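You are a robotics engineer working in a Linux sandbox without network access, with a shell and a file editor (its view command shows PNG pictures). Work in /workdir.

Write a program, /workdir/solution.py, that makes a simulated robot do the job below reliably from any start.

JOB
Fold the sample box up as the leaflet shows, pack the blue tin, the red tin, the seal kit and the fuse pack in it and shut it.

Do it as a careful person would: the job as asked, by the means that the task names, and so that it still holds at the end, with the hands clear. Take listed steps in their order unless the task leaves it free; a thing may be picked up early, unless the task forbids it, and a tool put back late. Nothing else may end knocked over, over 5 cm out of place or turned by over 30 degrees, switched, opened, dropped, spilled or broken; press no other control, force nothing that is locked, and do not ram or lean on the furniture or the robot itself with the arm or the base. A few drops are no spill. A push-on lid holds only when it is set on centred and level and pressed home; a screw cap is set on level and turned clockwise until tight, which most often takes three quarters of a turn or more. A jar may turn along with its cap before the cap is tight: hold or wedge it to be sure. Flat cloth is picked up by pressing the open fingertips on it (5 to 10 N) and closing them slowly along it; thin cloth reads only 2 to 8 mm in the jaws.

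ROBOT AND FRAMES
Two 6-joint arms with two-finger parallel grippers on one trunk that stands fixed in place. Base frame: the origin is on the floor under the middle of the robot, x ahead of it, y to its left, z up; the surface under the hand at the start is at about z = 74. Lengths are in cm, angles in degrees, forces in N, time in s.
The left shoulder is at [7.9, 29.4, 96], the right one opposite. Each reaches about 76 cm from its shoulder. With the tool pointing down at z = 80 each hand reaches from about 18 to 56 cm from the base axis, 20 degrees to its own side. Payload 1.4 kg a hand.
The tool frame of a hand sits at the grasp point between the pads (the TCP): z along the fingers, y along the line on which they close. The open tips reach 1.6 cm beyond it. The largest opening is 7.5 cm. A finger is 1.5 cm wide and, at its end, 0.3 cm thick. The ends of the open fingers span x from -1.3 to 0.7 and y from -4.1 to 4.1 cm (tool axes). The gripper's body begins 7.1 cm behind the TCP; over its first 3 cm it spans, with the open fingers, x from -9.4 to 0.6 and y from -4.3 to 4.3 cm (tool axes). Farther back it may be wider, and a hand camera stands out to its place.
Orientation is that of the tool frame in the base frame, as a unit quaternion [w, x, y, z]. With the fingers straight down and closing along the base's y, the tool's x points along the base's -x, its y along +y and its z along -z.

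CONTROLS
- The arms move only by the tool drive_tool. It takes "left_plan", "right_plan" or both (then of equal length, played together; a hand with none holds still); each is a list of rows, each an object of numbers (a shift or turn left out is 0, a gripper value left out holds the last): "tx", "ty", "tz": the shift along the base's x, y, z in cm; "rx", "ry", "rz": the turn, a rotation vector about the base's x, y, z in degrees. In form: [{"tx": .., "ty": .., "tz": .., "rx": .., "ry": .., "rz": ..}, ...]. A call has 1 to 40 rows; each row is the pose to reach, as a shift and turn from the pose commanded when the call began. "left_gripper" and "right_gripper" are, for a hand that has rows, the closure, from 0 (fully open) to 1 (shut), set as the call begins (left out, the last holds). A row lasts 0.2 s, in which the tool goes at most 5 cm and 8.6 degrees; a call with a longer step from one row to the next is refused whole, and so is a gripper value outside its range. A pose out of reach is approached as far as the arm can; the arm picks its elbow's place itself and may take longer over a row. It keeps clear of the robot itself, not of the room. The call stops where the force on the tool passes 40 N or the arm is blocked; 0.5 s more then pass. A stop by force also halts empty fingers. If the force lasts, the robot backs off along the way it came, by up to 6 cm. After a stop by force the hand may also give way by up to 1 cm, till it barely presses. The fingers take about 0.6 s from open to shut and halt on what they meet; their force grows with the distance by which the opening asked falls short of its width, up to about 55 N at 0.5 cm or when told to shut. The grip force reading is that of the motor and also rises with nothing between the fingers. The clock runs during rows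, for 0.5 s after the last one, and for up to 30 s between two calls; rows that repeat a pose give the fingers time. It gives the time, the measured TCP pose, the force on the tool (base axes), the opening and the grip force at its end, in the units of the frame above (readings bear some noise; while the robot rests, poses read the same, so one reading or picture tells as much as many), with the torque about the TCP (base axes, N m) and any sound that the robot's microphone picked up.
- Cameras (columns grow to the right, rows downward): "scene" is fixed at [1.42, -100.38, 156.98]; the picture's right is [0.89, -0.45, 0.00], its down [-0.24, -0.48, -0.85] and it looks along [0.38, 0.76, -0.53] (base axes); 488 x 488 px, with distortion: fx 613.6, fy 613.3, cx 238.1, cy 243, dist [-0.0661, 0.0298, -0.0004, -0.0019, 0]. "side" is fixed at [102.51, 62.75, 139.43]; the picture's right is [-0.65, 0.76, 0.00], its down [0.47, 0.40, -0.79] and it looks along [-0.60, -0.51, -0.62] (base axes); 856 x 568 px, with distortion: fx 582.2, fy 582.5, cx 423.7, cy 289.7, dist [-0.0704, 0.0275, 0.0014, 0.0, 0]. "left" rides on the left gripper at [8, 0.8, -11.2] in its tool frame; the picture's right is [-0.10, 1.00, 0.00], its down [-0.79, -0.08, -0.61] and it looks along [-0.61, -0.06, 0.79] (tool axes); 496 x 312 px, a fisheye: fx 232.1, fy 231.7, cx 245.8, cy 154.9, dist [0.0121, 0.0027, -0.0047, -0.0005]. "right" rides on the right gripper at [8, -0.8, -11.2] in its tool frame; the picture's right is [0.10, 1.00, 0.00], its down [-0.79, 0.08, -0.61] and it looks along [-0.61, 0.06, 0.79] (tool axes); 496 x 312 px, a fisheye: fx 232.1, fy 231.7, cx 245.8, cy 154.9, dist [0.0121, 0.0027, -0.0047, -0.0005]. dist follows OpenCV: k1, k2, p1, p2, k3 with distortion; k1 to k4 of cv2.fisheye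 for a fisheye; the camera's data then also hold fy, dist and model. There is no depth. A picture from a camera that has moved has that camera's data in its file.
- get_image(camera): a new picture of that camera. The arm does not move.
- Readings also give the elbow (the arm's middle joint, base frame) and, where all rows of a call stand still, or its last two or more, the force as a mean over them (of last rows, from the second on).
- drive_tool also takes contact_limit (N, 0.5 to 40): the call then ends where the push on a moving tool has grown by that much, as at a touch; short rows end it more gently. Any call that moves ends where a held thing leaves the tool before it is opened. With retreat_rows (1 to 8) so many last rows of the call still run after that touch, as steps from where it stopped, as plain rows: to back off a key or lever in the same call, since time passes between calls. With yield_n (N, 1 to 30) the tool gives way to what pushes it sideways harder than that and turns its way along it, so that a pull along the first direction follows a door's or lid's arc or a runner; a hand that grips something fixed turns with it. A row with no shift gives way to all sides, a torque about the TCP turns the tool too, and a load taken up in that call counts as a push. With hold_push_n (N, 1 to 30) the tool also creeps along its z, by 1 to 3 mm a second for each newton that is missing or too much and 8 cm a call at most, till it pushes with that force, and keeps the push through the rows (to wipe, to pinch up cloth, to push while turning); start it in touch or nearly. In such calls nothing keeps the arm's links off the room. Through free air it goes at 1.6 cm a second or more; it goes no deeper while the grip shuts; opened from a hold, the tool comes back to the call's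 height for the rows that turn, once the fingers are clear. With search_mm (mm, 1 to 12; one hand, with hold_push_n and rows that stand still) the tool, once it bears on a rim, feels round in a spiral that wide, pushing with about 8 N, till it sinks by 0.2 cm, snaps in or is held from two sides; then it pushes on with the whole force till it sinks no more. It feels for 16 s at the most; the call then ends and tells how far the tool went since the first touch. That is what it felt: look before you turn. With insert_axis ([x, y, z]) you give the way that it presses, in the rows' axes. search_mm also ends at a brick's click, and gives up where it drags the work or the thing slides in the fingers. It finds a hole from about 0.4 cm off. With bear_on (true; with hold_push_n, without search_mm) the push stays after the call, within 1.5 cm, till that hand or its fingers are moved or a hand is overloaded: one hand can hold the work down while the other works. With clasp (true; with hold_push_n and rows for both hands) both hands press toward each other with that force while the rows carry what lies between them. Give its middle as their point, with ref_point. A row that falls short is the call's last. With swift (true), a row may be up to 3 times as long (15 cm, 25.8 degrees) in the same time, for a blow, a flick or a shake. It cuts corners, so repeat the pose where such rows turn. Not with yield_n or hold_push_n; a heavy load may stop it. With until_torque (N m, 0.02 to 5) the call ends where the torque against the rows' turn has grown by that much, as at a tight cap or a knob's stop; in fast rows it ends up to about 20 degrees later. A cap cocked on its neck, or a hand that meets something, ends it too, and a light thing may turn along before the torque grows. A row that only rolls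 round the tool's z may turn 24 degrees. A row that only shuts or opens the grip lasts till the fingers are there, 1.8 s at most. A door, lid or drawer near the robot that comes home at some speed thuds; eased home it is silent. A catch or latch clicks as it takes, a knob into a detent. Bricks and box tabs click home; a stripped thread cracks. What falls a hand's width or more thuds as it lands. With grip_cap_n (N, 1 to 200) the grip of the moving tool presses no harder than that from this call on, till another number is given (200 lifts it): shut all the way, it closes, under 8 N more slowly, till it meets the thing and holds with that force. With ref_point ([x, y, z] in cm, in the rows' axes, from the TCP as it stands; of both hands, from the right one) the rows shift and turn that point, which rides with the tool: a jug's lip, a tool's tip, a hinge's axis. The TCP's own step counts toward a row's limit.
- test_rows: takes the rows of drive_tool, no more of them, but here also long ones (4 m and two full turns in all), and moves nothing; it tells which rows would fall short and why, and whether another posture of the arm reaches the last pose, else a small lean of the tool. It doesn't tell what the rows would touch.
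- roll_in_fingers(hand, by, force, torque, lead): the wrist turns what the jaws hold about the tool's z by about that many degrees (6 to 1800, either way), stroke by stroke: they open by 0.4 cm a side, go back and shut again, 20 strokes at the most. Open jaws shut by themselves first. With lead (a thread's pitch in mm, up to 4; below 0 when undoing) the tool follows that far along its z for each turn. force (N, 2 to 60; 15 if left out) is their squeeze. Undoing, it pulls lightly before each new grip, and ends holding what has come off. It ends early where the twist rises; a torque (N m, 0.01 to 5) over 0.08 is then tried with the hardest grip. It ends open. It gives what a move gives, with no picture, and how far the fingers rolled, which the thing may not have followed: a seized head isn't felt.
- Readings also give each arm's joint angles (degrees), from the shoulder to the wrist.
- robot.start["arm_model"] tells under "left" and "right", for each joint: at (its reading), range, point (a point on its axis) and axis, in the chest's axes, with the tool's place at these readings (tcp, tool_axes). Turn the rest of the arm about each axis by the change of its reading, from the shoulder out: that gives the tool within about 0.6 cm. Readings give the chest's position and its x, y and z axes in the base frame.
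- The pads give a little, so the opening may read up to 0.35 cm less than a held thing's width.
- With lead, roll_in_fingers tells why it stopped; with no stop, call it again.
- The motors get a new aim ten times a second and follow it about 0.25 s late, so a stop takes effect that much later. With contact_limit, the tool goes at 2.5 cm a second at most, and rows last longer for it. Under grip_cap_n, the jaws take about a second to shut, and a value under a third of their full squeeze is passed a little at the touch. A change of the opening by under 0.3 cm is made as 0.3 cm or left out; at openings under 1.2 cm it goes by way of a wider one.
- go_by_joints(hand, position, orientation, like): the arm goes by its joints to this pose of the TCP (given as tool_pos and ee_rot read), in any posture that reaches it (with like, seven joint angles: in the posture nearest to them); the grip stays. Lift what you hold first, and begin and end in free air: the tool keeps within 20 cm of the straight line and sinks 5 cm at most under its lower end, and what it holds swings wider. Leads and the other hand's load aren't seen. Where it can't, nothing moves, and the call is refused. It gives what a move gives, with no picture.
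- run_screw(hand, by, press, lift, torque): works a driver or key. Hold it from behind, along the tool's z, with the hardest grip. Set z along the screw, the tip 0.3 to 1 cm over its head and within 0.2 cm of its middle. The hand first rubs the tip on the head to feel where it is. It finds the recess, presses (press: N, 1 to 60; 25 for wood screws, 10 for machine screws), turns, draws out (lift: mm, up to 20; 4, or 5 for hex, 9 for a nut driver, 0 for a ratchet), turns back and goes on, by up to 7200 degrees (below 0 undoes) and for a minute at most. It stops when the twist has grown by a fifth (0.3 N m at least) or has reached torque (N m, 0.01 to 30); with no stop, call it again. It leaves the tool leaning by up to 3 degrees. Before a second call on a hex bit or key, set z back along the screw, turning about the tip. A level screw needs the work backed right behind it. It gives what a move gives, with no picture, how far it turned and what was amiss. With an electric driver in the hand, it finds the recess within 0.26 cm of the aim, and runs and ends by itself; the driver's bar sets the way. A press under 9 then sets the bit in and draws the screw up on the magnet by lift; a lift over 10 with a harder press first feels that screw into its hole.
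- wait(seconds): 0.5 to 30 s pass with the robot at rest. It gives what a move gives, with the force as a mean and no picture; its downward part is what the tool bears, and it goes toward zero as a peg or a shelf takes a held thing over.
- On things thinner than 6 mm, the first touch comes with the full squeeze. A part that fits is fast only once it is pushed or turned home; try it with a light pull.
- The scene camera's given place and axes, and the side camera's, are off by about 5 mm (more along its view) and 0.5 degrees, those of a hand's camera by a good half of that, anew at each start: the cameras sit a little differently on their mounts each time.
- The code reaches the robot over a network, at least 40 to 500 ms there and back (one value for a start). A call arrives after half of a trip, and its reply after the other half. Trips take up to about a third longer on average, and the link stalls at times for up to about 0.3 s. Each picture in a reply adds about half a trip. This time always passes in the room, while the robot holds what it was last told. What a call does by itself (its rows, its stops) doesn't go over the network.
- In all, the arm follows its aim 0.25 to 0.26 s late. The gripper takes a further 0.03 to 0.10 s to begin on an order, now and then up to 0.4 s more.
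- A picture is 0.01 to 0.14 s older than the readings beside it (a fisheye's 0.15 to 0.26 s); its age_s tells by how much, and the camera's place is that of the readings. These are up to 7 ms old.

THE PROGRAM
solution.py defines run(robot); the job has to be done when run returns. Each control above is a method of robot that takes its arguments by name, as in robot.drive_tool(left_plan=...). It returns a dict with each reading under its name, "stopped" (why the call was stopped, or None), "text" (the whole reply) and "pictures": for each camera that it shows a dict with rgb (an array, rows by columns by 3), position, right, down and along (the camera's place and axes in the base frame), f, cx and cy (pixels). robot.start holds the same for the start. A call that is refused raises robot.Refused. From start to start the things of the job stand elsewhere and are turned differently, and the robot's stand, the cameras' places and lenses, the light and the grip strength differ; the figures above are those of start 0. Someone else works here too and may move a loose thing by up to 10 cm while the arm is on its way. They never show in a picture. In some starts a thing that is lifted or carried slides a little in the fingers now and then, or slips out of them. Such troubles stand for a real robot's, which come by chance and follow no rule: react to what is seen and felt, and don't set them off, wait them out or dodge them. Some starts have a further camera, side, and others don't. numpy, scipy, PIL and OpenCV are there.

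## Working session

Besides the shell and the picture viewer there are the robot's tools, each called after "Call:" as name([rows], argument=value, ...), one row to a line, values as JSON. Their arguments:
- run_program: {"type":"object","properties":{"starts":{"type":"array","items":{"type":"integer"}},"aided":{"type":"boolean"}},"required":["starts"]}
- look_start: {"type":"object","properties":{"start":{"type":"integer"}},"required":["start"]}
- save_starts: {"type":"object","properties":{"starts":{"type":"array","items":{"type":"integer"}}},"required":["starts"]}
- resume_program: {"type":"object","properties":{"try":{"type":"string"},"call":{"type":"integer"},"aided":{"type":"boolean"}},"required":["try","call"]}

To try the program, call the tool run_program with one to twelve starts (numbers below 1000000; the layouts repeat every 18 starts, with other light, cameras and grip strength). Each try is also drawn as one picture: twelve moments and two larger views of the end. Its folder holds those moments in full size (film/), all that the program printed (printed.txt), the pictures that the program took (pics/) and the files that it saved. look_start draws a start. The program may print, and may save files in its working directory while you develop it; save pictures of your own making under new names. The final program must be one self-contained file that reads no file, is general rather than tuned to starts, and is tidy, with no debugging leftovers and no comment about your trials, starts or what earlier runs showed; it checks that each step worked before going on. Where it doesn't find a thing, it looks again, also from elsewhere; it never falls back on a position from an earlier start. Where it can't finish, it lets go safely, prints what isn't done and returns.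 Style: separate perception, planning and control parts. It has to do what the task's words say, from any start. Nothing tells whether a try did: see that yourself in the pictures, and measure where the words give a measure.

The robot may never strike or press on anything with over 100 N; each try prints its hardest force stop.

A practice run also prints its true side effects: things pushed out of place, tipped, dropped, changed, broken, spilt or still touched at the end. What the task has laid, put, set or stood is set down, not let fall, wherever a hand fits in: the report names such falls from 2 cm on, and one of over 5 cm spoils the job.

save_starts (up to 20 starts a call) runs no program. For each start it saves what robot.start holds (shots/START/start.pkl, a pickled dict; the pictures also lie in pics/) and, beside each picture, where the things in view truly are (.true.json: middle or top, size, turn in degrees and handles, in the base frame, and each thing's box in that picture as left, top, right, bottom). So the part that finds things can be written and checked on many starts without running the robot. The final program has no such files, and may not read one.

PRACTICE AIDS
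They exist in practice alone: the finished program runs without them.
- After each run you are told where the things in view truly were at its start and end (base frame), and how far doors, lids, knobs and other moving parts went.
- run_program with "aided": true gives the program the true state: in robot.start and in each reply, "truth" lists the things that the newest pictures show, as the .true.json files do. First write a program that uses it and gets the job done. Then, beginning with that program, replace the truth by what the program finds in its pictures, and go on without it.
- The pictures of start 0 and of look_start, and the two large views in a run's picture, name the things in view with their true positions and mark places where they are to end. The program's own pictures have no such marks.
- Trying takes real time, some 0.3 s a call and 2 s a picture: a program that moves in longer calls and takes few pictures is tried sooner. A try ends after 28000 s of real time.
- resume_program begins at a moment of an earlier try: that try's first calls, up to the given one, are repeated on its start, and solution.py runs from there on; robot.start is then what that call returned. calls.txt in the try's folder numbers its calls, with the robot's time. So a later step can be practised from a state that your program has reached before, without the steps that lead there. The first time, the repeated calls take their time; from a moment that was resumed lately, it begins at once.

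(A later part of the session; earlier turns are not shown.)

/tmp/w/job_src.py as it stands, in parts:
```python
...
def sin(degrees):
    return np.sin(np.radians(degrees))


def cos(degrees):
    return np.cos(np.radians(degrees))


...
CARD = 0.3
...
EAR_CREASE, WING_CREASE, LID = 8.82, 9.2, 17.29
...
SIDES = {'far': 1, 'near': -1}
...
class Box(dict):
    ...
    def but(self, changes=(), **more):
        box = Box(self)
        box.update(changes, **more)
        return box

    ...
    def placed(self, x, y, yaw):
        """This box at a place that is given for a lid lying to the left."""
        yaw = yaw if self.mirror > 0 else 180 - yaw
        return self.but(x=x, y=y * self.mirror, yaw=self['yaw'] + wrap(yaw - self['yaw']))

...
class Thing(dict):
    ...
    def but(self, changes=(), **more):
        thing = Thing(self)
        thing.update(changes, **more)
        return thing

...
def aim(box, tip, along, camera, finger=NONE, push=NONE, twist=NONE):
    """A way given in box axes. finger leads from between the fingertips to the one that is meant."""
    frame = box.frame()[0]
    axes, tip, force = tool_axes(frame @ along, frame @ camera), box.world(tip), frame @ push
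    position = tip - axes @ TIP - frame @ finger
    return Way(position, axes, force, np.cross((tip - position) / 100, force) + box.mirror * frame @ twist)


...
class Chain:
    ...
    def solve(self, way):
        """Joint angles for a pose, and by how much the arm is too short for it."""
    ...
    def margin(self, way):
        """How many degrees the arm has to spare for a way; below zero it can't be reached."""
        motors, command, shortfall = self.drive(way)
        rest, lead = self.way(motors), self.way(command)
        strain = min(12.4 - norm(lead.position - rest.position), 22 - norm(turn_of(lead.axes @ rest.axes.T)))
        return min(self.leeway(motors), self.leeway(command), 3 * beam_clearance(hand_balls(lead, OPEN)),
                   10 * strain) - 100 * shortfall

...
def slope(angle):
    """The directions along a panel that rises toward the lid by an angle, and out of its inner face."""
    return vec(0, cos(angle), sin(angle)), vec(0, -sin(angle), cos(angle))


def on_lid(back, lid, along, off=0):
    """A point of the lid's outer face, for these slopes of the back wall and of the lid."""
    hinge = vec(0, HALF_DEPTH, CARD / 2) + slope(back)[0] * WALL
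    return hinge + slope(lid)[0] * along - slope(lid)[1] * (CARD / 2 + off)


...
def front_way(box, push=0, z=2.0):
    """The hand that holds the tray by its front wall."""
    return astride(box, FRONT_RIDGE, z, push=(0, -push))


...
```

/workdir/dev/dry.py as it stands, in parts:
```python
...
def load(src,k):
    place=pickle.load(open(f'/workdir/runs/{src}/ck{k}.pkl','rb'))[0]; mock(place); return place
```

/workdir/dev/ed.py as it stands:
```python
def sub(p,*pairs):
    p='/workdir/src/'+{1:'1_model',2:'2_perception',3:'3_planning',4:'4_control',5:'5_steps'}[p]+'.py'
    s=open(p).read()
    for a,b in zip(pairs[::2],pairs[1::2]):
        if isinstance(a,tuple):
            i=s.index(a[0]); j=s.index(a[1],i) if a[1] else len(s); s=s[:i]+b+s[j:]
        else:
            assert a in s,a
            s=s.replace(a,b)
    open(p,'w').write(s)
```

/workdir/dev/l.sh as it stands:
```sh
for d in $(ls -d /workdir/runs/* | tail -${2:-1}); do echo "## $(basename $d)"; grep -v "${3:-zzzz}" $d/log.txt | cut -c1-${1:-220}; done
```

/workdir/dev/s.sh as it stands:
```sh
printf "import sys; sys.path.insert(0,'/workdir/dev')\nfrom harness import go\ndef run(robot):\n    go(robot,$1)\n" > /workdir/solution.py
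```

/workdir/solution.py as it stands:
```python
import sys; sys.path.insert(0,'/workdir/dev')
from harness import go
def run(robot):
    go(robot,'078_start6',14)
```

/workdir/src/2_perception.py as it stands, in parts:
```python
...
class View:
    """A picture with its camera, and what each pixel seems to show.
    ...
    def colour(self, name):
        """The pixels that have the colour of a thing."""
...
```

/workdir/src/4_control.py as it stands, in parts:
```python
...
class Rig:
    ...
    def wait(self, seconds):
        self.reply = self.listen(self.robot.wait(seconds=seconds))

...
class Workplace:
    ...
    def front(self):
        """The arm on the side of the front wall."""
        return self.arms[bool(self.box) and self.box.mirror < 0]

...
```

View /workdir/runs/079_start6/film.png

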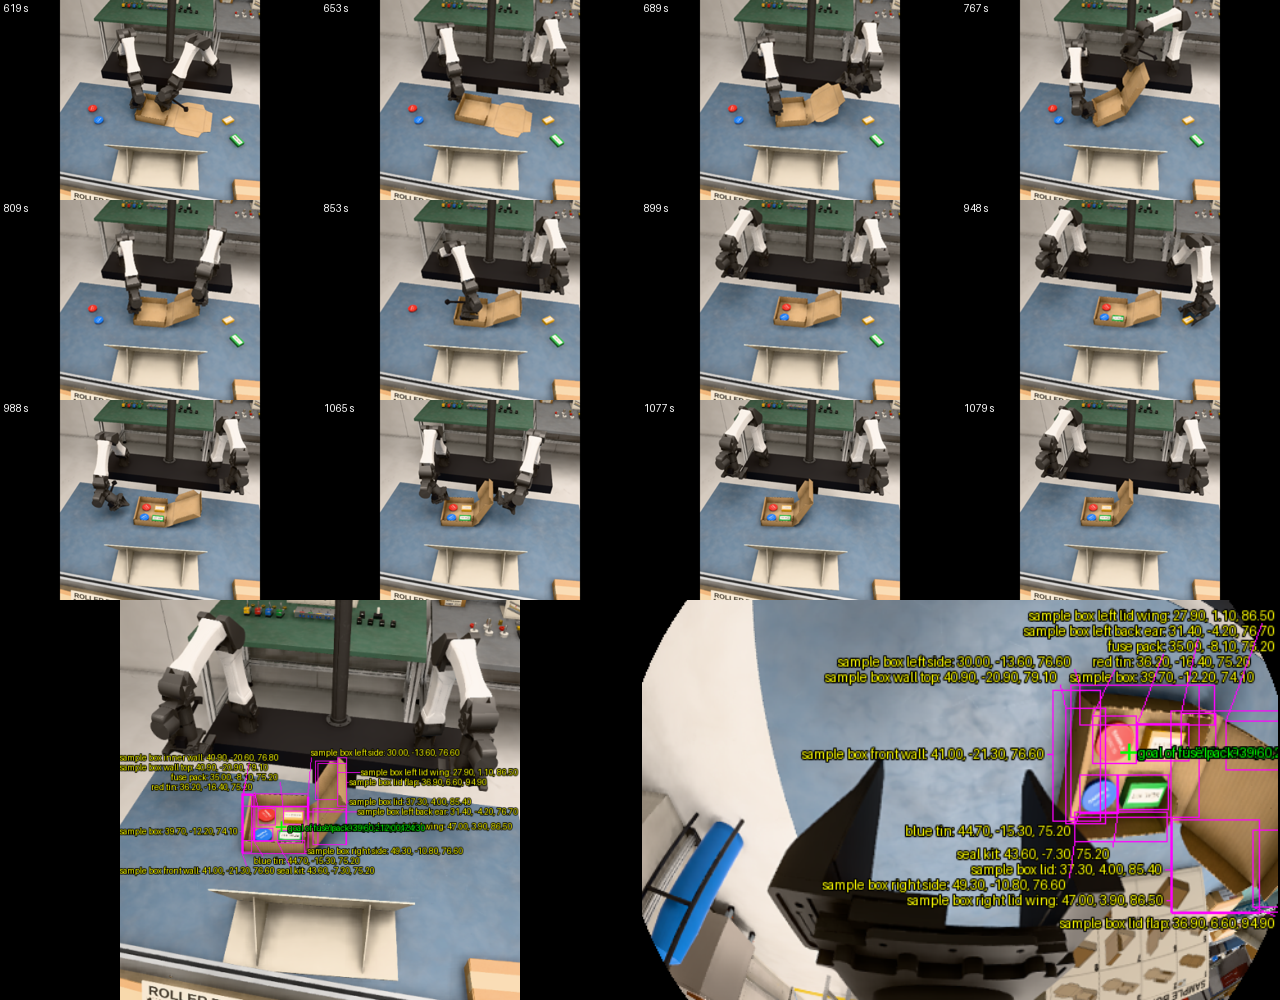

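```bash
cd /workdir; sed -n 32,49p dev/lid.py | cut -c1-260; sed -n 62,86p dev/lid.py | cut -c1-220; grep -h -E "^(1[3-7][0-9]) tip.*wing" runs/05[3-9]*/log.txt runs/06[0-6]*/log.txt | cut -c1-190 | head -20
```

```text
def wing(g,s,peak,tau):
    A,H=g.back,g.front; f=g.setbox(); name=('right' if s>0 else 'left')+' lid wing'; w0=now(g,name); L=now(g,'L')
    H.move(tipped(f,fw(f,-8.85,2,0,0,(0,-4)),tau),turn=4); g.st('tip',H,['x']); L+=tau*.15
    def way_(w,h=0,L=L,M=0):
        e,m=lidf(L); n=s*U*cosd(w)+m*sind(w)
        return tipped(f,f.way(V(s*9.2,9.15,.15)+e*(18.1+h)+n*2.4,-e,-n,twist=np.cross(s*U,m)*M),tau)
    glide(A,way_(w0,3.5,L-(12 if s<0 else -12)),gap=6); A.move(way_(w0,3.5)); A.move(way_(w0),step=2); A.grip(0,4,grip_cap_n=50); g.st('pinch',A,['x'])
    A.move(*[way_(w,0,L,.2) for w in np.linspace(w0,peak,7)[1:]],way_(peak,0,L,.2)); g.st('peak',A,['x']); wait(g,3); g.st('peak',A,['wing','flap','lid'])
    r=.645*(peak-13); A.move(way_((peak+r)/2,0,L,.1),way_(r)); A.grip(2.5); A.move(way_(r,3.5)); A.move(way_(r,3.5).shifted(f.B@(s*U*4)))
def glide(A,w,gap=None):
    q0,q1=A.joints(A.at)[0]+0,A.joints(w)[0]; n=int(np.abs(q1-q0).max()/6)+1; out=[]
    for i in range(1,n+1):
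        q=q0+(q1-q0)*i/n; out.append(way(*A.ch.fk(q+A.bias(q))))
    A.move(*out[:-1],w,gap=gap)
def wing1(g):
    wing(g,1,144,10); f=g.f; g.front.move(fw(f,-8.85,2,0,0)); glide(g.back,f.way(V(0,36,20),lean(40,-VV),-U)); glide(g.back,f.way(V(-12,38,18),lean(30,-VV),V(0,1,0))); look(g,'rest')
def wing2(g):
    wing(g,-1,144,28); f=g.f; glide(g.back,f.way(V(-10,38,22),lean(30,-VV),V(0,1,0))); g.front.move(fw(f,-8.85,2,0,0),turn=4); look(g,'rest')
def shut1(g):
    A,H=g.back,g.front; f=g.setbox(); only=['back','lid','flap','wing']; L=now(g,'L')
    H.move(fw(f,-8.85,2,0,0)); H.grip(2.5); H.lift(83); blk=lambda v,z:f.way(V(0,v,z),lean(45,VV),-U)
    H.move(blk(-13,7),gap=0); H.move(blk(-9.6,2.5))
    low=lambda a,ab,s=15.3,off=0,F=1.2:bw(f,lidpt(a,ab,s,off),45,-1,lidf(ab)[1]*F)
    glide(A,low(L,L,25,-3,0),gap=7.4); A.move(low(L,L,21,3,0),low(L,L,15.3,2.5,0),step=2)
    A.move(low(45,48),low(60,68),low(78,90),step=2); g.st('up',A,only)
    for ab in (110,130,145,158): A.move(low(84,ab),step=1.5); g.st(ab,A,only)
    wait(g,3); A.move(low(80,140),low(70,115),low(55,90),low(42,70,15.3,2),step=2); look(g,'rest')
def shut2(g):
    A,H=g.back,g.front; f=g.setbox(); only=['back','lid','flap','wing']; b=now(g,'lid'); a=37; log('a,b',a,b)
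    up=lambda a,ab,off=0,F=3.5,lam=40:bw(f,lidpt(a,ab,6,off),lam,1,lidf(ab)[1]*F)
    def seat(ab,F,s=6,lam=40): return bw(f,lidpt(90,ab,s),lam,1,lidf(ab)[1]*F)
    A.move(A.at.shifted(f.B@V(0,10,3))); glide(A,up(a,a+b,6,0,55)); A.move(up(a,a+b,2,0,55)); A.move(up(a,a+b,0,0,55),up(60,110,lam=48),up(75,135),seat(153,3.5),step=1.5); g.st('held',A,only)
    q=lambda v,z,F=0,D=0,lam=-8:f.way(V(0,v,z),lean(lam,VV),-U,push=VV*F-UP*D)
    H.move(q(-13.5,6.3)); g.st('front',H,only)
    H.move(q(-10.5,6.3,2),step=.7); g.st('touch',H,only)
    H.move(q(-9.4,6.3,4,1),step=.7); g.st('half',H,only)
    H.move(q(-7.3,6.3,6,1,-2),step=.7); g.st('in',H,only); g.st('',A,['x'])
    for ab,F in ((162,8),(168,13),(174,19)):
        A.move(seat(ab,F),step=.5); g.st(ab,A,only); g.st(ab,H,['x'])
    H.move(q(-10,7.5)); g.st('let',H,only)
    A.move(seat(180,20),step=.7); g.st('down',A,only)
    H.move(q(-6.5,9,lam=30),q(-6.5,5.2,0,10,30),step=1.5); g.st('press',H,only); wait(g,10)
    A.move(up(85,180,4,0).shifted(V(0,2,0))); g.st('back off',H,only); H.move(q(-7.5,9,lam=30),step=1); g.st('free',H,only); wait(g,10); g.st('10s',H,only); A.lift(90); H.lift(90); wait(g,20); look(g,'end')
130 tip [-0.08 -5.16 22.08] err 0.3 0 F [ 4. -5.  0.] gap 7.39 0 [36.2, -2.2, 74.8] 7.0 4 {lid: 37, flap: -1, +wing: 81}
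138 tip [-0.09 -7.13 20.42] err 0.4 1 F [ 3. -3. -1.] gap 7.39 0 [36.2, -2.1, 74.9] 7.0 4 {lid: 46, flap: -1, +wing: 84}
146 tip [-0.1  -8.57 18.05] err 0.4 0 F [ 1. -3.  0.] gap 7.39 0 [36.3, -2.2, 74.7] 7.0 4 {lid: 55, flap: -1, +wing: 86}
154 tip [-0.13 -9.76 15.81] err 0.5 0 F [ 5. -6. -1.] gap 7.39 0 [36.3, -2.2, 74.7] 7.0 4 {lid: 64, flap: -1, +wing: 87}
162 tip [ -0.14 -10.61  13.32] err 0.6 1 F [ 1. -4. -2.] gap 7.39 1 [36.3, -2.2, 74.4] 7.0 2 {lid: 72, +wing: 87}
170 tip [ -0.04 -11.14  10.86] err 0.7 1 F [ 6. -6. -3.] gap 7.39 0 [36.3, -2.2, 74.4] 7.0 2 {-wing: -1, lid: 80, +wing: 87}
178 tip [ -0.23 -11.13   9.24] err 1.0 1 F [ 6. -8. -7.] gap 7.37 0 [36.5, -2.5, 74.1] 7.0  {-wing: -9, lid: 86, flap: -6, +wing: 88}
130 tip [-0.09 -5.13 22.07] err 0.3 0 F [ 5. -5.  1.] gap 7.37 0 [36.2, -2.3, 74.7] 8.0 4 {lid: 37, flap: 1, +wing: 66}
138 tip [-0.15 -7.28 21.36] err 1.2 1 F [ 3. -5. -3.] gap 7.37 0 [36.4, -2.2, 75.3] 7.0 7 {lid: 42, flap: 1, +wing: 65}
146 tip [ 0.04 -9.64 21.58] err 3.4 5 F [ 5. -5. -6.] gap 7.35 0 [36.5, -2.4, 76.7] 6.0 16 {lid: 43, flap: 1, +wing: 62}
154 tip [ -0.04 -11.71  21.36] err 5.5 9 F [ 4. -2. -8.] gap 7.33 0 [36.8, -2.6, 78.0] 6.0 25 {lid: 44, flap: 1, +wing: 58}
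162 tip [  0.07 -12.    14.86] err 1.4 3 F [ 1.  1. -4.] gap 7.37 0 [36.8, -2.1, 76.6] 6.0 16 {lid: 67, flap: 1, +wing: 16}
170 tip [ -0.1  -11.88  11.36] err 0.5 1 F [ 0. -1. -3.] gap 7.37 0 [36.8, -1.9, 75.9] 6.0 11 {lid: 79, flap: 1, +wing: 2}
178 tip [ -0.19 -11.28   9.6 ] err 1.2 1 F [ 3. -4. -7.] gap 7.37 0 [36.7, -2.7, 74.4] 8.0 2 {-wing: -7, lid: 84, flap: -6, +wing: -7}
130 tip [-0.07 -2.71 19.66] err 0.4 0 F [ 8. -4. -2.] gap 7.37 0 [38.3, -4.5, 75.6] 2.0 9 {-wing: 82, lid: 34, flap: 54, +wing: 82}
145 tip [-0.1  -5.22 16.56] err 0.6 0 F [ 5. -4. -1.] gap 7.37 0 [38.3, -4.5, 75.6] 2.0 9 {-wing: 86, lid: 53, flap: 54, +wing: 86}
158 tip [-0.05 -6.36 13.43] err 0.7 1 F [ 8. -7. -1.] gap 7.37 0 [38.3, -4.9, 74.2] 2.0  {-wing: 87, lid: 67, flap: 54, +wing: 87}
164 tip [ 1.13 -2.01  8.3 ] err 1.5 2 F [-0. -0. -1.] gap 0.00 44 [37.3, -8.9, 85.5] -3.0 113 {back: 75, -wing: 82, lid: 50, flap: 56, +wing: 82}
169 tip [ 1.14 -2.58  7.3 ] err 2.0 3 F [ 0.  1. -2.] gap 0.00 44 [37.3, -8.2, 84.9] -3.0 119 {back: 84, -wing: 82, lid: 46, flap: 56, +wing: 82}
164 tip [ 0.04 -8.1   7.95] err 0.5 1 F [ 1.  4. -2.] gap 0.00 45 [38.3, -4.0, 74.1] 2.0  {back: 86, lid: 80, flap: 79, +wing: 87}
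```

```bash
cd /workdir; cat > /tmp/w/t7.py <<'E'
import sys; sys.path.insert(0,'/workdir/dev')
from dry import *
p=load('078_start6',11); arm=p.back; ch=arm.chain; print(ch.limits.tolist())
def way(box,side,angle,back=0,moment=0,r=2.4):
    out=U*SIDES[side]; along,inner=slope(box['back']+box['lid']); across=out*cos(angle)+inner*sin(angle)
    tip=on_lid(box['back'],box['back']+box['lid'],13.2+back,-CARD/2)+out*WING_CREASE+across*r
    return aim(box,tip,-along,-across,twist=np.cross(out,inner)*moment)
for side,tilts in (('far',(0,10,20)),('near',(20,28,36))):
  for stn in ((38,-5,16),(40,-5,16),(38,-9,16),(38,-5,8),(41,-9,10),(41,-9,0)):
    row=[]
    for tilt in tilts:
        b=p.box.placed(*stn).but(tilt=.92*tilt,back=37+.07*tilt,lid=0)
        ws=[way(b,side,0,6)]+[way(b,side,a,0,.3,2.8) for a in (0,40,80,120,144,160)]
        m=[ch.margin(w) for w in ws]; i=np.argmin(m); row.append(f'{tilt}: {m[i]:.0f}@{i} {ch.solve(ws[i])[0][3:].round().tolist()}')
    print(side,stn,*row,sep=' | ')
E
python3 /tmp/w/t7.py
```

```text
[[-148.0, 173.0], [-88.0, 118.0], [2.0, 175.0], [-88.0, 88.0], [2.0, 178.0], [-118.0, 118.0]]
far | (38, -5, 16) | 0: -21@6 [15.0, 39.0, -137.0] | 10: -12@6 [32.0, 52.0, -128.0] | 20: -3@6 [47.0, 64.0, -119.0]
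far | (40, -5, 16) | 0: -21@6 [15.0, 39.0, -137.0] | 10: -12@6 [32.0, 51.0, -128.0] | 20: -5@6 [48.0, 63.0, -121.0]
far | (38, -9, 16) | 0: -8@6 [3.0, 43.0, -124.0] | 10: -2@6 [25.0, 55.0, -118.0] | 20: 4@6 [44.0, 66.0, -112.0]
far | (38, -5, 8) | 0: -36@6 [30.0, 37.0, -152.0] | 10: -25@6 [41.0, 49.0, -141.0] | 20: -15@6 [53.0, 60.0, -131.0]
far | (41, -9, 10) | 0: -20@6 [17.0, 39.0, -136.0] | 10: -14@6 [34.0, 51.0, -130.0] | 20: -7@6 [50.0, 62.0, -123.0]
far | (41, -9, 0) | 0: -38@6 [39.0, 37.0, -154.0] | 10: -160@0 [96.0, 47.0, 2.0] | 20: -473@0 [99.0, 57.0, 10.0]
near | (38, -5, 16) | 20: -9@1 [44.0, 81.0, -104.0] | 28: -1@1 [55.0, 85.0, -101.0] | 36: 6@1 [68.0, 87.0, -99.0]
near | (40, -5, 16) | 20: -7@1 [43.0, 78.0, -109.0] | 28: 2@1 [54.0, 83.0, -105.0] | 36: 6@0 [81.0, 86.0, -104.0]
near | (38, -9, 16) | 20: -9@1 [38.0, 85.0, -98.0] | 28: -1@1 [52.0, 87.0, -97.0] | 36: 7@1 [67.0, 88.0, -96.0]
near | (38, -5, 8) | 20: -20@0 [68.0, 64.0, -138.0] | 28: -6@0 [73.0, 75.0, -124.0] | 36: 2@0 [83.0, 82.0, -116.0]
near | (41, -9, 10) | 20: -8@0 [57.0, 69.0, -125.0] | 28: 0@0 [68.0, 78.0, -118.0] | 36: 4@4 [83.0, 81.0, -2.0]
near | (41, -9, 0) | 20: -36@0 [66.0, 60.0, -154.0] | 28: -23@0 [74.0, 70.0, -141.0] | 36: -13@0 [85.0, 78.0, -131.0]
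```

```bash
cd /workdir; cat > /tmp/e.py <<'E'
import sys; sys.path.insert(0,'/workdir/dev')
from ed import sub
sub(3,"(38, -5, 16)","(39, -9, 18)")
sub(5,"{'far': 10, 'near': 28}","{'far': 20, 'near': 32}","across * 2.4","across * 2.7","name, way, 144)","name, way, 160)",
"    place.rig.wait(3)\n    rest","    place.rig.wait(3); st('peak', arm, [name, 'flap', 'lid'])\n    rest")
E
python3 /tmp/e.py; sh dev/s.sh "'078_start6',11,13"
```

```text
(no output)
```

Call:
resume_program(try="078_start6", call=358, aided=true)

```text
start 6: the program ran to its end; ended at 835 s after 76 calls; force stops 0; side effects: none; picture: runs/080_start6/film.png
truly, at the start (base frame, cm): sample box middle [39.1, -6.4, 74.1], turned 10.0 degrees; blue tin middle [49.8, -34.0, 74.9], turned -15.0 degrees; sample box inside top [39.0, -6.2, 74.3], turned 10.0 degrees; red tin middle [41.3, -41.3, 74.9], turned -170.0 degrees; seal kit middle [56.4, 25.5, 74.9], turned 14.0 degrees; fuse pack middle [43.1, 35.6, 74.9], turned 116.0 degrees; sample box inner wall middle [41.9, -23.3, 74.1], turned to 0.0 degrees (shut 90.0, open 0.0); sample box back wall middle [37.1, 5.1, 74.1], turned to -0.0 degrees (shut 90.0, open 0.0); sample box lid middle [35.3, 16.0, 74.1], turned to 0.0 degrees (shut 90.0, open 0.0); sample box wall top middle [41.4, -20.6, 74.1], turned to -0.0 degrees (shut 90.0, open 0.0); sample box left lid wing middle [24.3, 14.5, 74.1], turned to 0.0 degrees (shut 90.0, open 0.0); sample box front wall middle [41.0, -17.9, 74.1], turned to -0.0 degrees (shut 90.0, open 0.0); sample box left back ear middle [25.2, 3.0, 74.1], turned to 0.0 degrees (shut 90.0, open 0.0); sample box left front ear middle [29.1, -20.0, 74.1], turned to -0.0 degrees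 (shut 90.0, open 0.0); sample box right lid wing middle [46.2, 18.2, 74.1], turned to 0.0 degrees (shut 90.0, open 0.0); sample box lid flap middle [33.5, 26.5, 74.1], turned to 0.0 degrees (shut 90.0, open 0.0)
truly, at the end (base frame, cm): sample box middle [38.5, -4.7, 74.1], turned 3.0 degrees; blue tin middle [49.8, -34.0, 74.9], turned -15.0 degrees; sample box inside top [38.5, -4.5, 74.3], turned 3.0 degrees; red tin middle [41.3, -41.3, 74.9], turned -170.0 degrees; seal kit middle [49.8, 46.3, 74.9], turned 40.0 degrees; fuse pack middle [35.7, 42.0, 74.9], turned 129.0 degrees; sample box lid flap middle [36.8, 24.0, 87.0], turned to 56.3 degrees (shut 90.0, open 0.0); sample box left lid wing middle [27.9, 15.1, 82.6], turned to 84.5 degrees (shut 90.0, open 0.0); sample box lid middle [37.3, 16.3, 80.8], turned to -1.0 degrees (shut 90.0, open 0.0); sample box wall top middle [39.0, -13.5, 79.1], turned to 78.2 degrees (shut 90.0, open 0.0); sample box left front ear middle [32.3, -13.9, 76.6], turned to 89.6 degrees (shut 90.0, open 0.0); sample box right lid wing middle [46.6, 16.2, 82.6], turned to 87.4 degrees (shut 90.0, open 0.0); sample box front wall middle [39.0, -13.8, 76.6], turned to 89.5 degrees (shut 90.0, open 0.0); sample box inner wall middle [39.0, -13.1, 76.8], turned to 100.8 degrees (shut 90.0, open 0.0); sample box left side middle [28.8, -5.2, 76.6], turned to 89.7 degrees (shut 90.0, open 0.0); sample box back wall middle [37.8, 6.6, 75.4], turned to 29.9 degrees (shut 90.0, open 0.0)
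truly, parts that move: sample box inner wall turns from 90 (shut) to 0 (open) degrees: 0 at the start, 0 to 109.9 on the way, 100.8 at the end; sample box back wall turns from 90 (shut) to 0 (open) degrees: -0 at the start, -0.3 to 37.8 on the way, 29.9 at the end; sample box lid turns from 90 (shut) to 0 (open) degrees: 0 at the start, -2.4 to 11.6 on the way, -1 at the end; sample box wall top turns from 90 (shut) to 0 (open) degrees: -0 at the start, -0 to 80.2 on the way, 78.2 at the end; sample box left lid wing turns from 90 (shut) to 0 (open) degrees: 0 at the start, 0 to 145.7 on the way, 84.5 at the end; sample box front wall turns from 90 (shut) to 0 (open) degrees: -0 at the start, -0 to 90.1 on the way, 89.5 at the end; sample box left back ear turns from 90 (shut) to 0 (open) degrees: 0 at the start, 0 to 85.6 on the way, 84.5 at the end; sample box left front ear turns from 90 (shut) to 0 (open) degrees: -0 at the start, -0 to 89.7 on the way, 89.6 at the end
```

```bash
cd /workdir; sh dev/l.sh 200 1
```

```text
## 080_start6
 look 368 v3 s0.71 e(0.5,0.6,1) at(39.1,-8.5,19) back 37/37 fw 1/0
   peak tip [ 6.5 22.6 11.8] dz 0.14 rot [-0.4  3.4  3.2] err 0.5 F [-2.  2. -2.] gap 0.27 (39.3,-8.4,18,t19) fw 151 flap -21
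 look 383 v3 s0.70 e(0.2,0.4,1) at(39.1,-8.8,18) back 35/37 fw 91/88
== ck12 n383 t734 (75s cpu2) bend the far wing (39.1,-8.8,18) front 90 top 79 inner 101 back 37 lid -1 flap -9 fs 89 ffe 90 fbe 84 fw 88 ns 90 nfe 90 nbe 85
 look 393 v3 s0.62 e(0.4,0.7,1) at(39.0,-8.2,19) back 37/37 nw 8/0
   peak tip [-7.  23.2 10.6] dz -0.12 rot [-0.5 -5.6 -5.1] err 0.7 F [ 2.  0. -3.] gap 0.34 (38.8,-8.3,20,t32) nw 146 flap -22 lid -2
 look 408 v3 s0.74 e(0.0,0.5,1) at(39.3,-8.4,19) back 33/35 nw 84/85
== ck13 n408 t787 (75s cpu2) bend the near wing (39.3,-8.4,19) front 90 top 79 inner 101 back 35 lid -2 flap -10 fs 89 ffe 90 fbe 84 fw 88 ns 90 nfe 90 nbe 85 nw 85
 look 416 v3 s0.78 e(0.6,0.0,1) at(38.7,-4.6,4) back 32/35 flap -9/-10
   peak tip [ 1.3 29.   9.2] dz 0.10 rot [-1.2 -0.5 -0. ] err 0.2 F [ 1. -1.  0.] gap 0.21 (38.7,-4.6,4) flap 100 flap 100 lid -1
 look 427 v3 s0.77 e(0.3,0.1,1) at(38.7,-4.6,4) back 30/35 flap 56/56
== ck14 n434 t835 (62s cpu1) bend the flap (38.5,-4.7,3) front 90 top 78 inner 101 back 30 lid -1 flap 56 fs 89 ffe 90 fbe 84 fw 87 ns 90 nfe 90 nbe 84 nw 84
```

```bash
cd /workdir; cat > /tmp/w/t7.py <<'E'
import sys; sys.path.insert(0,'/workdir/dev')
from dry import *
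p=load('078_start6',11); arm=p.back; ch=arm.chain
def way(box,side,angle,back=0,moment=0,r=2.7,P=20):
    out=U*SIDES[side]; along,inner=slope(box['back']+box['lid']); across=out*cos(angle)+inner*sin(angle)
    tip=on_lid(box['back'],box['back']+box['lid'],13.2+back,-CARD/2)+out*WING_CREASE+across*r
    q=P*np.clip((angle-90)/70,0,1)
    return aim(box,tip,-along*cos(q)-across*sin(q),-across,twist=np.cross(out,inner)*moment)
import itertools
for side,tilts in (('far',(10,20,28)),('near',(28,36))):
 for P in (0,12,24):
  res=[]
  for stn in itertools.product((36,39,42),(-9,-5,-1),(4,11,18,25)):
    for tilt in tilts:
        b=p.box.placed(*stn).but(tilt=.95*tilt,back=37+.07*tilt,lid=0)
        ws=[way(b,side,0,6)]+[way(b,side,a,0,.3,2.7,P) for a in (0,40,80,120,144,160)]
        m=[ch.margin(w) for w in ws]+[p.front.chain.margin(front_way(b,4))]; i=np.argmin(m); res.append((round(m[i]),int(i),stn,tilt))
  print(side,P,sorted(res)[::-1][:5],[r for r in res if r[2]==(39,-9,18)])
E
python3 /tmp/w/t7.py
```

```text
far 0 [(18, 6, (36, -9, 25), 20), (17, 6, (39, -9, 25), 20), (15, 6, (42, -9, 25), 20), (13, 6, (39, -9, 25), 10), (13, 6, (36, -5, 25), 20)] [(1, 6, (39, -9, 18), 10), (7, 6, (39, -9, 18), 20), (-3, 0, (39, -9, 18), 28)]
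far 12 [(23, 6, (39, -9, 25), 20), (22, 6, (42, -9, 25), 20), (19, 6, (42, -9, 25), 10), (19, 6, (39, -5, 25), 20), (17, 6, (36, -9, 18), 20)] [(11, 6, (39, -9, 18), 10), (14, 6, (39, -9, 18), 20), (-3, 0, (39, -9, 18), 28)]
far 24 [(25, 0, (42, -9, 25), 20), (21, 0, (42, -5, 25), 20), (19, 6, (39, -1, 25), 20), (19, 6, (36, -9, 18), 20), (19, 0, (39, -9, 18), 20)] [(18, 6, (39, -9, 18), 10), (19, 0, (39, -9, 18), 20), (-3, 0, (39, -9, 18), 28)]
near 0 [(5, 1, (42, -5, 18), 28), (5, 1, (42, -9, 18), 28), (4, 4, (39, -9, 11), 36), (4, 1, (42, -9, 25), 28), (4, 1, (39, -9, 11), 28)] [(1, 1, (39, -9, 18), 28), (4, 0, (39, -9, 18), 36)]
near 12 [(5, 1, (42, -5, 18), 28), (5, 1, (42, -9, 18), 28), (4, 1, (42, -9, 25), 28), (4, 1, (39, -9, 11), 28), (4, 0, (42, -1, 18), 28)] [(1, 1, (39, -9, 18), 28), (-8, 5, (39, -9, 18), 36)]
near 24 [(4, 1, (42, -9, 25), 28), (3, 1, (42, -1, 25), 28), (3, 1, (42, -5, 25), 28), (1, 6, (39, -1, 18), 28), (1, 1, (39, -1, 25), 28)] [(1, 1, (39, -9, 18), 28), (-131, 5, (39, -9, 18), 36)]
```

```bash
cd /workdir; cat > /tmp/e.py <<'E'
import sys; sys.path.insert(0,'/workdir/dev')
from ed import sub
sub(3,"(39, -9, 18)","(41.5, -8, 21)")
sub(5,"{'far': 20, 'near': 32}","{'far': 15, 'near': 29}",
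"        return aim(box, tip, -along, -across, twist","        clear = np.clip(0.26 * (angle - 90), 0, 18)\n        return aim(box, tip, -along * cos(clear) - across * sin(clear), -across, twist")
E
python3 /tmp/e.py; sh dev/s.sh "'078_start6',11"
```

```text
(no output)
```

Call:
resume_program(try="078_start6", call=358, aided=true)

```text
start 6: the program ran to its end; ended at 1083 s after 198 calls; force stops 0; side effects: none; picture: runs/081_start6/film.png
truly, at the start (base frame, cm): sample box middle [39.1, -6.4, 74.1], turned 10.0 degrees; blue tin middle [49.8, -34.0, 74.9], turned -15.0 degrees; sample box inside top [39.0, -6.2, 74.3], turned 10.0 degrees; red tin middle [41.3, -41.3, 74.9], turned -170.0 degrees; seal kit middle [56.4, 25.5, 74.9], turned 14.0 degrees; fuse pack middle [43.1, 35.6, 74.9], turned 116.0 degrees; sample box inner wall middle [41.9, -23.3, 74.1], turned to 0.0 degrees (shut 90.0, open 0.0); sample box back wall middle [37.1, 5.1, 74.1], turned to -0.0 degrees (shut 90.0, open 0.0); sample box lid middle [35.3, 16.0, 74.1], turned to 0.0 degrees (shut 90.0, open 0.0); sample box wall top middle [41.4, -20.6, 74.1], turned to -0.0 degrees (shut 90.0, open 0.0); sample box left lid wing middle [24.3, 14.5, 74.1], turned to 0.0 degrees (shut 90.0, open 0.0); sample box front wall middle [41.0, -17.9, 74.1], turned to -0.0 degrees (shut 90.0, open 0.0); sample box left back ear middle [25.2, 3.0, 74.1], turned to 0.0 degrees (shut 90.0, open 0.0); sample box left front ear middle [29.1, -20.0, 74.1], turned to -0.0 degrees (shut 90.0, open 0.0); sample box right lid wing middle [46.2, 18.2, 74.1], turned to 0.0 degrees (shut 90.0, open 0.0); sample box lid flap middle [33.5, 26.5, 74.1], turned to 0.0 degrees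 (shut 90.0, open 0.0)
truly, at the end (base frame, cm): sample box middle [38.5, -5.9, 74.1], turned 3.0 degrees; blue tin middle [43.3, -9.5, 75.2], turned 137.0 degrees; sample box inside top [38.5, -5.7, 74.3], turned 3.0 degrees; red tin middle [34.8, -10.0, 75.2], turned 42.0 degrees; seal kit middle [43.0, -1.4, 75.2], turned -87.0 degrees; fuse pack middle [34.3, -1.5, 75.2], turned -87.0 degrees; sample box wall top middle [39.0, -14.8, 79.1], turned to 78.3 degrees (shut 90.0, open 0.0); sample box front wall middle [39.0, -15.1, 76.6], turned to 89.5 degrees (shut 90.0, open 0.0); sample box inner wall middle [39.0, -14.4, 76.8], turned to 100.7 degrees (shut 90.0, open 0.0); sample box left side middle [28.9, -6.4, 76.6], turned to 89.7 degrees (shut 90.0, open 0.0); sample box left lid wing middle [29.3, -5.9, 76.8], turned to 87.9 degrees (shut 90.0, open 0.0); sample box lid middle [38.5, -5.2, 78.7], turned to 94.6 degrees (shut 90.0, open 0.0); sample box left back ear middle [31.2, 2.6, 76.6], turned to 89.4 degrees (shut 90.0, open 0.0); sample box back wall middle [38.1, 3.3, 76.6], turned to 87.5 degrees (shut 90.0, open 0.0); sample box right side middle [48.2, -5.4, 76.6], turned to 89.7 degrees (shut 90.0, open 0.0); sample box right lid wing middle [47.7, -5.0, 76.8], turned to 89.7 degrees (shut 90.0, open 0.0)
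truly, parts that move: sample box inner wall turns from 90 (shut) to 0 (open) degrees: 0 at the start, 0 to 102.5 on the way, 100.7 at the end; sample box back wall turns from 90 (shut) to 0 (open) degrees: -0 at the start, -0 to 90.5 on the way, 87.5 at the end; sample box lid turns from 90 (shut) to 0 (open) degrees: 0 at the start, -9 to 94.7 on the way, 94.6 at the end; sample box wall top turns from 90 (shut) to 0 (open) degrees: -0 at the start, -0 to 79.9 on the way, 78.3 at the end; sample box left lid wing turns from 90 (shut) to 0 (open) degrees: 0 at the start, -1 to 150.2 on the way, 87.9 at the end; sample box front wall turns from 90 (shut) to 0 (open) degrees: -0 at the start, -0 to 90 on the way, 89.5 at the end; sample box left back ear turns from 90 (shut) to 0 (open) degrees: 0 at the start, 0 to 90.1 on the way, 89.4 at the end; sample box left front ear turns from 90 (shut) to 0 (open) degrees: -0 at the start, -0 to 89.6 on the way, 89.6 at the end
```

```bash
cd /workdir; sh dev/l.sh 200 1 "close True\|pick \|set \|pack the"
```

```text
## 081_start6
 look 368 v3 s0.78 e(0.6,0.6,1) at(41.6,-7.5,22) back 36/37 fw 0/0
   peak tip [ 6.6 22.3 12.8] dz 0.12 rot [-0.1  2.8  0. ] err 0.6 F [-1. -2. -3.] gap 0.21 (41.4,-7.6,23,t12) fw 157 flap -20 lid 1
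 look 382 v3 s0.75 e(0.2,0.5,1) at(41.6,-7.9,22) back 32/35 fw 92/91
== ck12 n382 t732 (73s cpu2) bend the far wing (41.6,-7.9,22) front 90 top 79 inner 101 back 35 lid -2 flap -8 fs 89 ffe 90 fbe 84 fw 91 ns 90 nfe 90 nbe 85
 look 392 v3 s0.69 e(0.3,1.0,0) at(41.6,-7.3,22) back 34/35 nw -2/0
   peak tip [-6.5 22.8 11. ] dz -0.14 rot [-1.2 -7.3  0.7] err 1.2 F [ 3. -3. -3.] gap 0.34 (41.7,-6.8,20,t29) nw 150 flap -25 lid -3
 look 407 v3 s0.72 e(0.1,0.4,1) at(41.9,-8.1,23) back 31/35 nw 90/87
== ck13 n407 t784 (83s cpu3) bend the near wing (41.9,-8.1,23) front 90 top 79 inner 101 back 35 lid -2 flap -11 fs 89 ffe 90 fbe 84 fw 91 ns 90 nfe 90 nbe 85 nw 87
 look 415 v3 s0.74 e(0.7,-0.1,1) at(38.6,-4.6,4) back 32/35 flap -10/-11
   peak tip [ 1.4 29.   9.2] dz 0.10 rot [-1.1 -0.8 -0.3] err 0.4 F [ 2. -1. -0.] gap 0.21 (38.6,-4.6,4) flap 100 flap 100 lid -1
 look 426 v3 s0.76 e(0.3,0.2,1) at(38.6,-4.5,4) back 30/35 flap 56/57
== ck14 n433 t833 (70s cpu2) bend the flap (38.5,-4.5,3) front 90 top 78 inner 101 back 30 lid -1 flap 57 fs 89 ffe 90 fbe 84 fw 91 ns 90 nfe 90 nbe 84 nw 87
 look 516 v3 s0.72 e(0.8,1.0,1) at(38.5,-4.5,3) back 31/30 lid -3/-1
 look 528 v3 s0.72 e(0.6,1.3,0) at(38.5,-5.4,3) back 37/90 lid 34/31
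== ck19 n528 t1022 (37s cpu1) crease the lid (38.5,-5.4,3) front 90 top 78 inner 101 back 90 lid 31 flap 56 fs 89 ffe 90 fbe 85 fw 91 ns 90 nfe 90 nbe 84 nw 87
 look 552 v3 s0.79 e(0.3,0.6,1) at(38.5,-5.9,3) back 85/88 lid 100/95
== ck20 n556 t1083 (64s cpu1) shut the lid (38.5,-5.9,3) front 90 top 78 inner 101 back 88 lid 95 flap 85 fs 90 ffe 90 fbe 89 fw 90 ns 90 nfe 90 nbe 89 nw 88
```

```bash
cd /workdir; python3 dev/lk.py 081 552; ls runs/081_start6/pics | grep png | sed -n '14,34p' | tr '\n' ' '; cp /tmp/w/a.png /tmp/w/b.png; ls runs/081_start6/film
```

```text
464_left.png 465_right.png 466_scene.png 475_left.png 476_right.png 477_scene.png 487_right.png 494_right.png 500_right.png 507_right.png 514_right.png 520_right.png 528_left.png 535_left.png 541_left.png 548_left.png 556_left.png 562_left.png 568_right.png 569_scene.png 570_side.png 00_686s.png
01_687s.png
02_733s.png
03_751s.png
04_785s.png
05_799s.png
06_866s.png
07_913s.png
08_961s.png
09_997s.png
10_1074s.png
11_1083s.png
```

View /tmp/w/b.png

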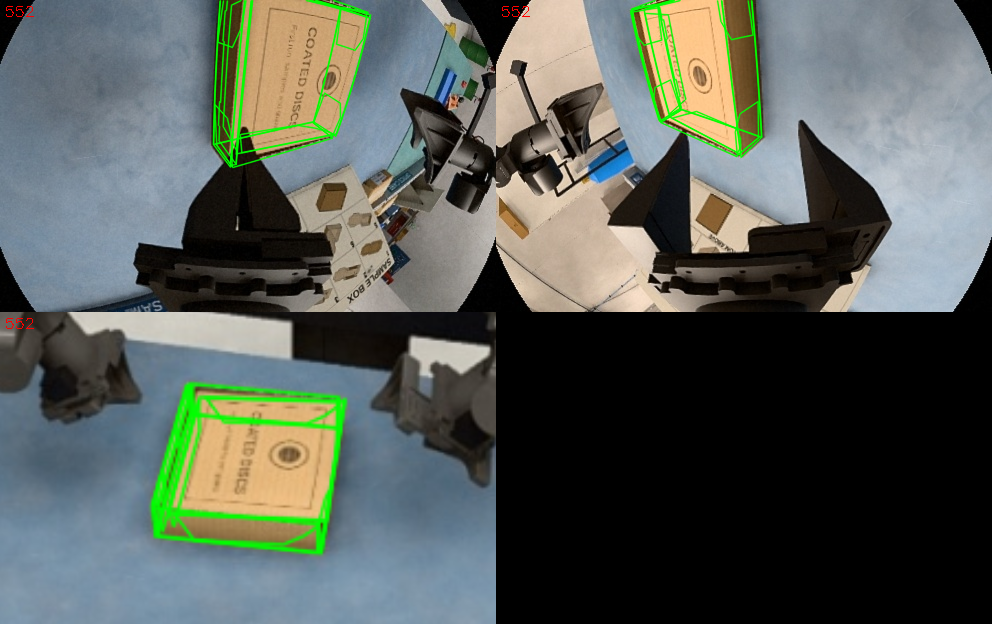

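```bash
cd /workdir; cat > /tmp/w/t8.py <<'E'
import sys,json; sys.path.insert(0,'/workdir/dev')
from lk import *
from PIL import Image
def pic(p):
    j=json.load(open(p[:-4]+'.json')); j['rgb']=np.array(Image.open(p).convert('RGB')); return j
out=[]
for n in ('556_left','562_left'):
    j=pic(f'/workdir/runs/081_start6/pics/{n}.png'); v=View(j,(1,1)); im=j['rgb'].copy()
    yellow=(v.warmth>.95)&(v.value>.75)&(v.greenness>.12); label=(v.value>.9)&(abs(v.warmth-.35)<.2)
    m=np.uint8(np.dstack([yellow,label,v.colour('seal kit')])*255); out.append(np.hstack([im,m]))
    if n=='562_left':
        for y in range(90,200,8): print(y,[tuple(np.round([v.warmth[y,x],v.greenness[y,x],v.value[y,x]],2).astype(float).round(2).tolist()) for x in (215,250)])
cv2.imwrite('/tmp/w/a.png',np.vstack(out)[...,::-1])
E
python3 /tmp/w/t8.py
```

```text
90 [(1.04, 0.1, 0.75), (0.33, 0.0, 1.47)]
98 [(1.07, 0.11, 0.76), (0.36, -0.0, 1.24)]
106 [(0.97, 0.09, 0.83), (0.35, -0.01, 1.14)]
114 [(0.96, 0.09, 0.84), (0.33, 0.0, 1.43)]
122 [(1.0, 0.1, 0.82), (0.37, 0.0, 1.3)]
130 [(1.0, 0.1, 0.81), (0.37, 0.01, 1.24)]
138 [(0.98, 0.1, 0.84), (1.09, 0.16, 1.42)]
146 [(1.01, 0.1, 0.85), (0.87, 0.06, 1.04)]
154 [(1.0, 0.11, 0.85), (0.97, 0.08, 0.74)]
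162 [(1.11, 0.13, 0.76), (2.09, -0.49, 1.35)]
170 [(1.11, 0.13, 0.74), (2.67, -0.48, 1.46)]
178 [(1.05, 0.11, 0.76), (0.85, -0.23, 1.54)]
186 [(1.03, 0.11, 0.75), (2.4, -0.55, 1.46)]
194 [(1.02, 0.11, 0.71), (2.37, -0.5, 1.51)]
```

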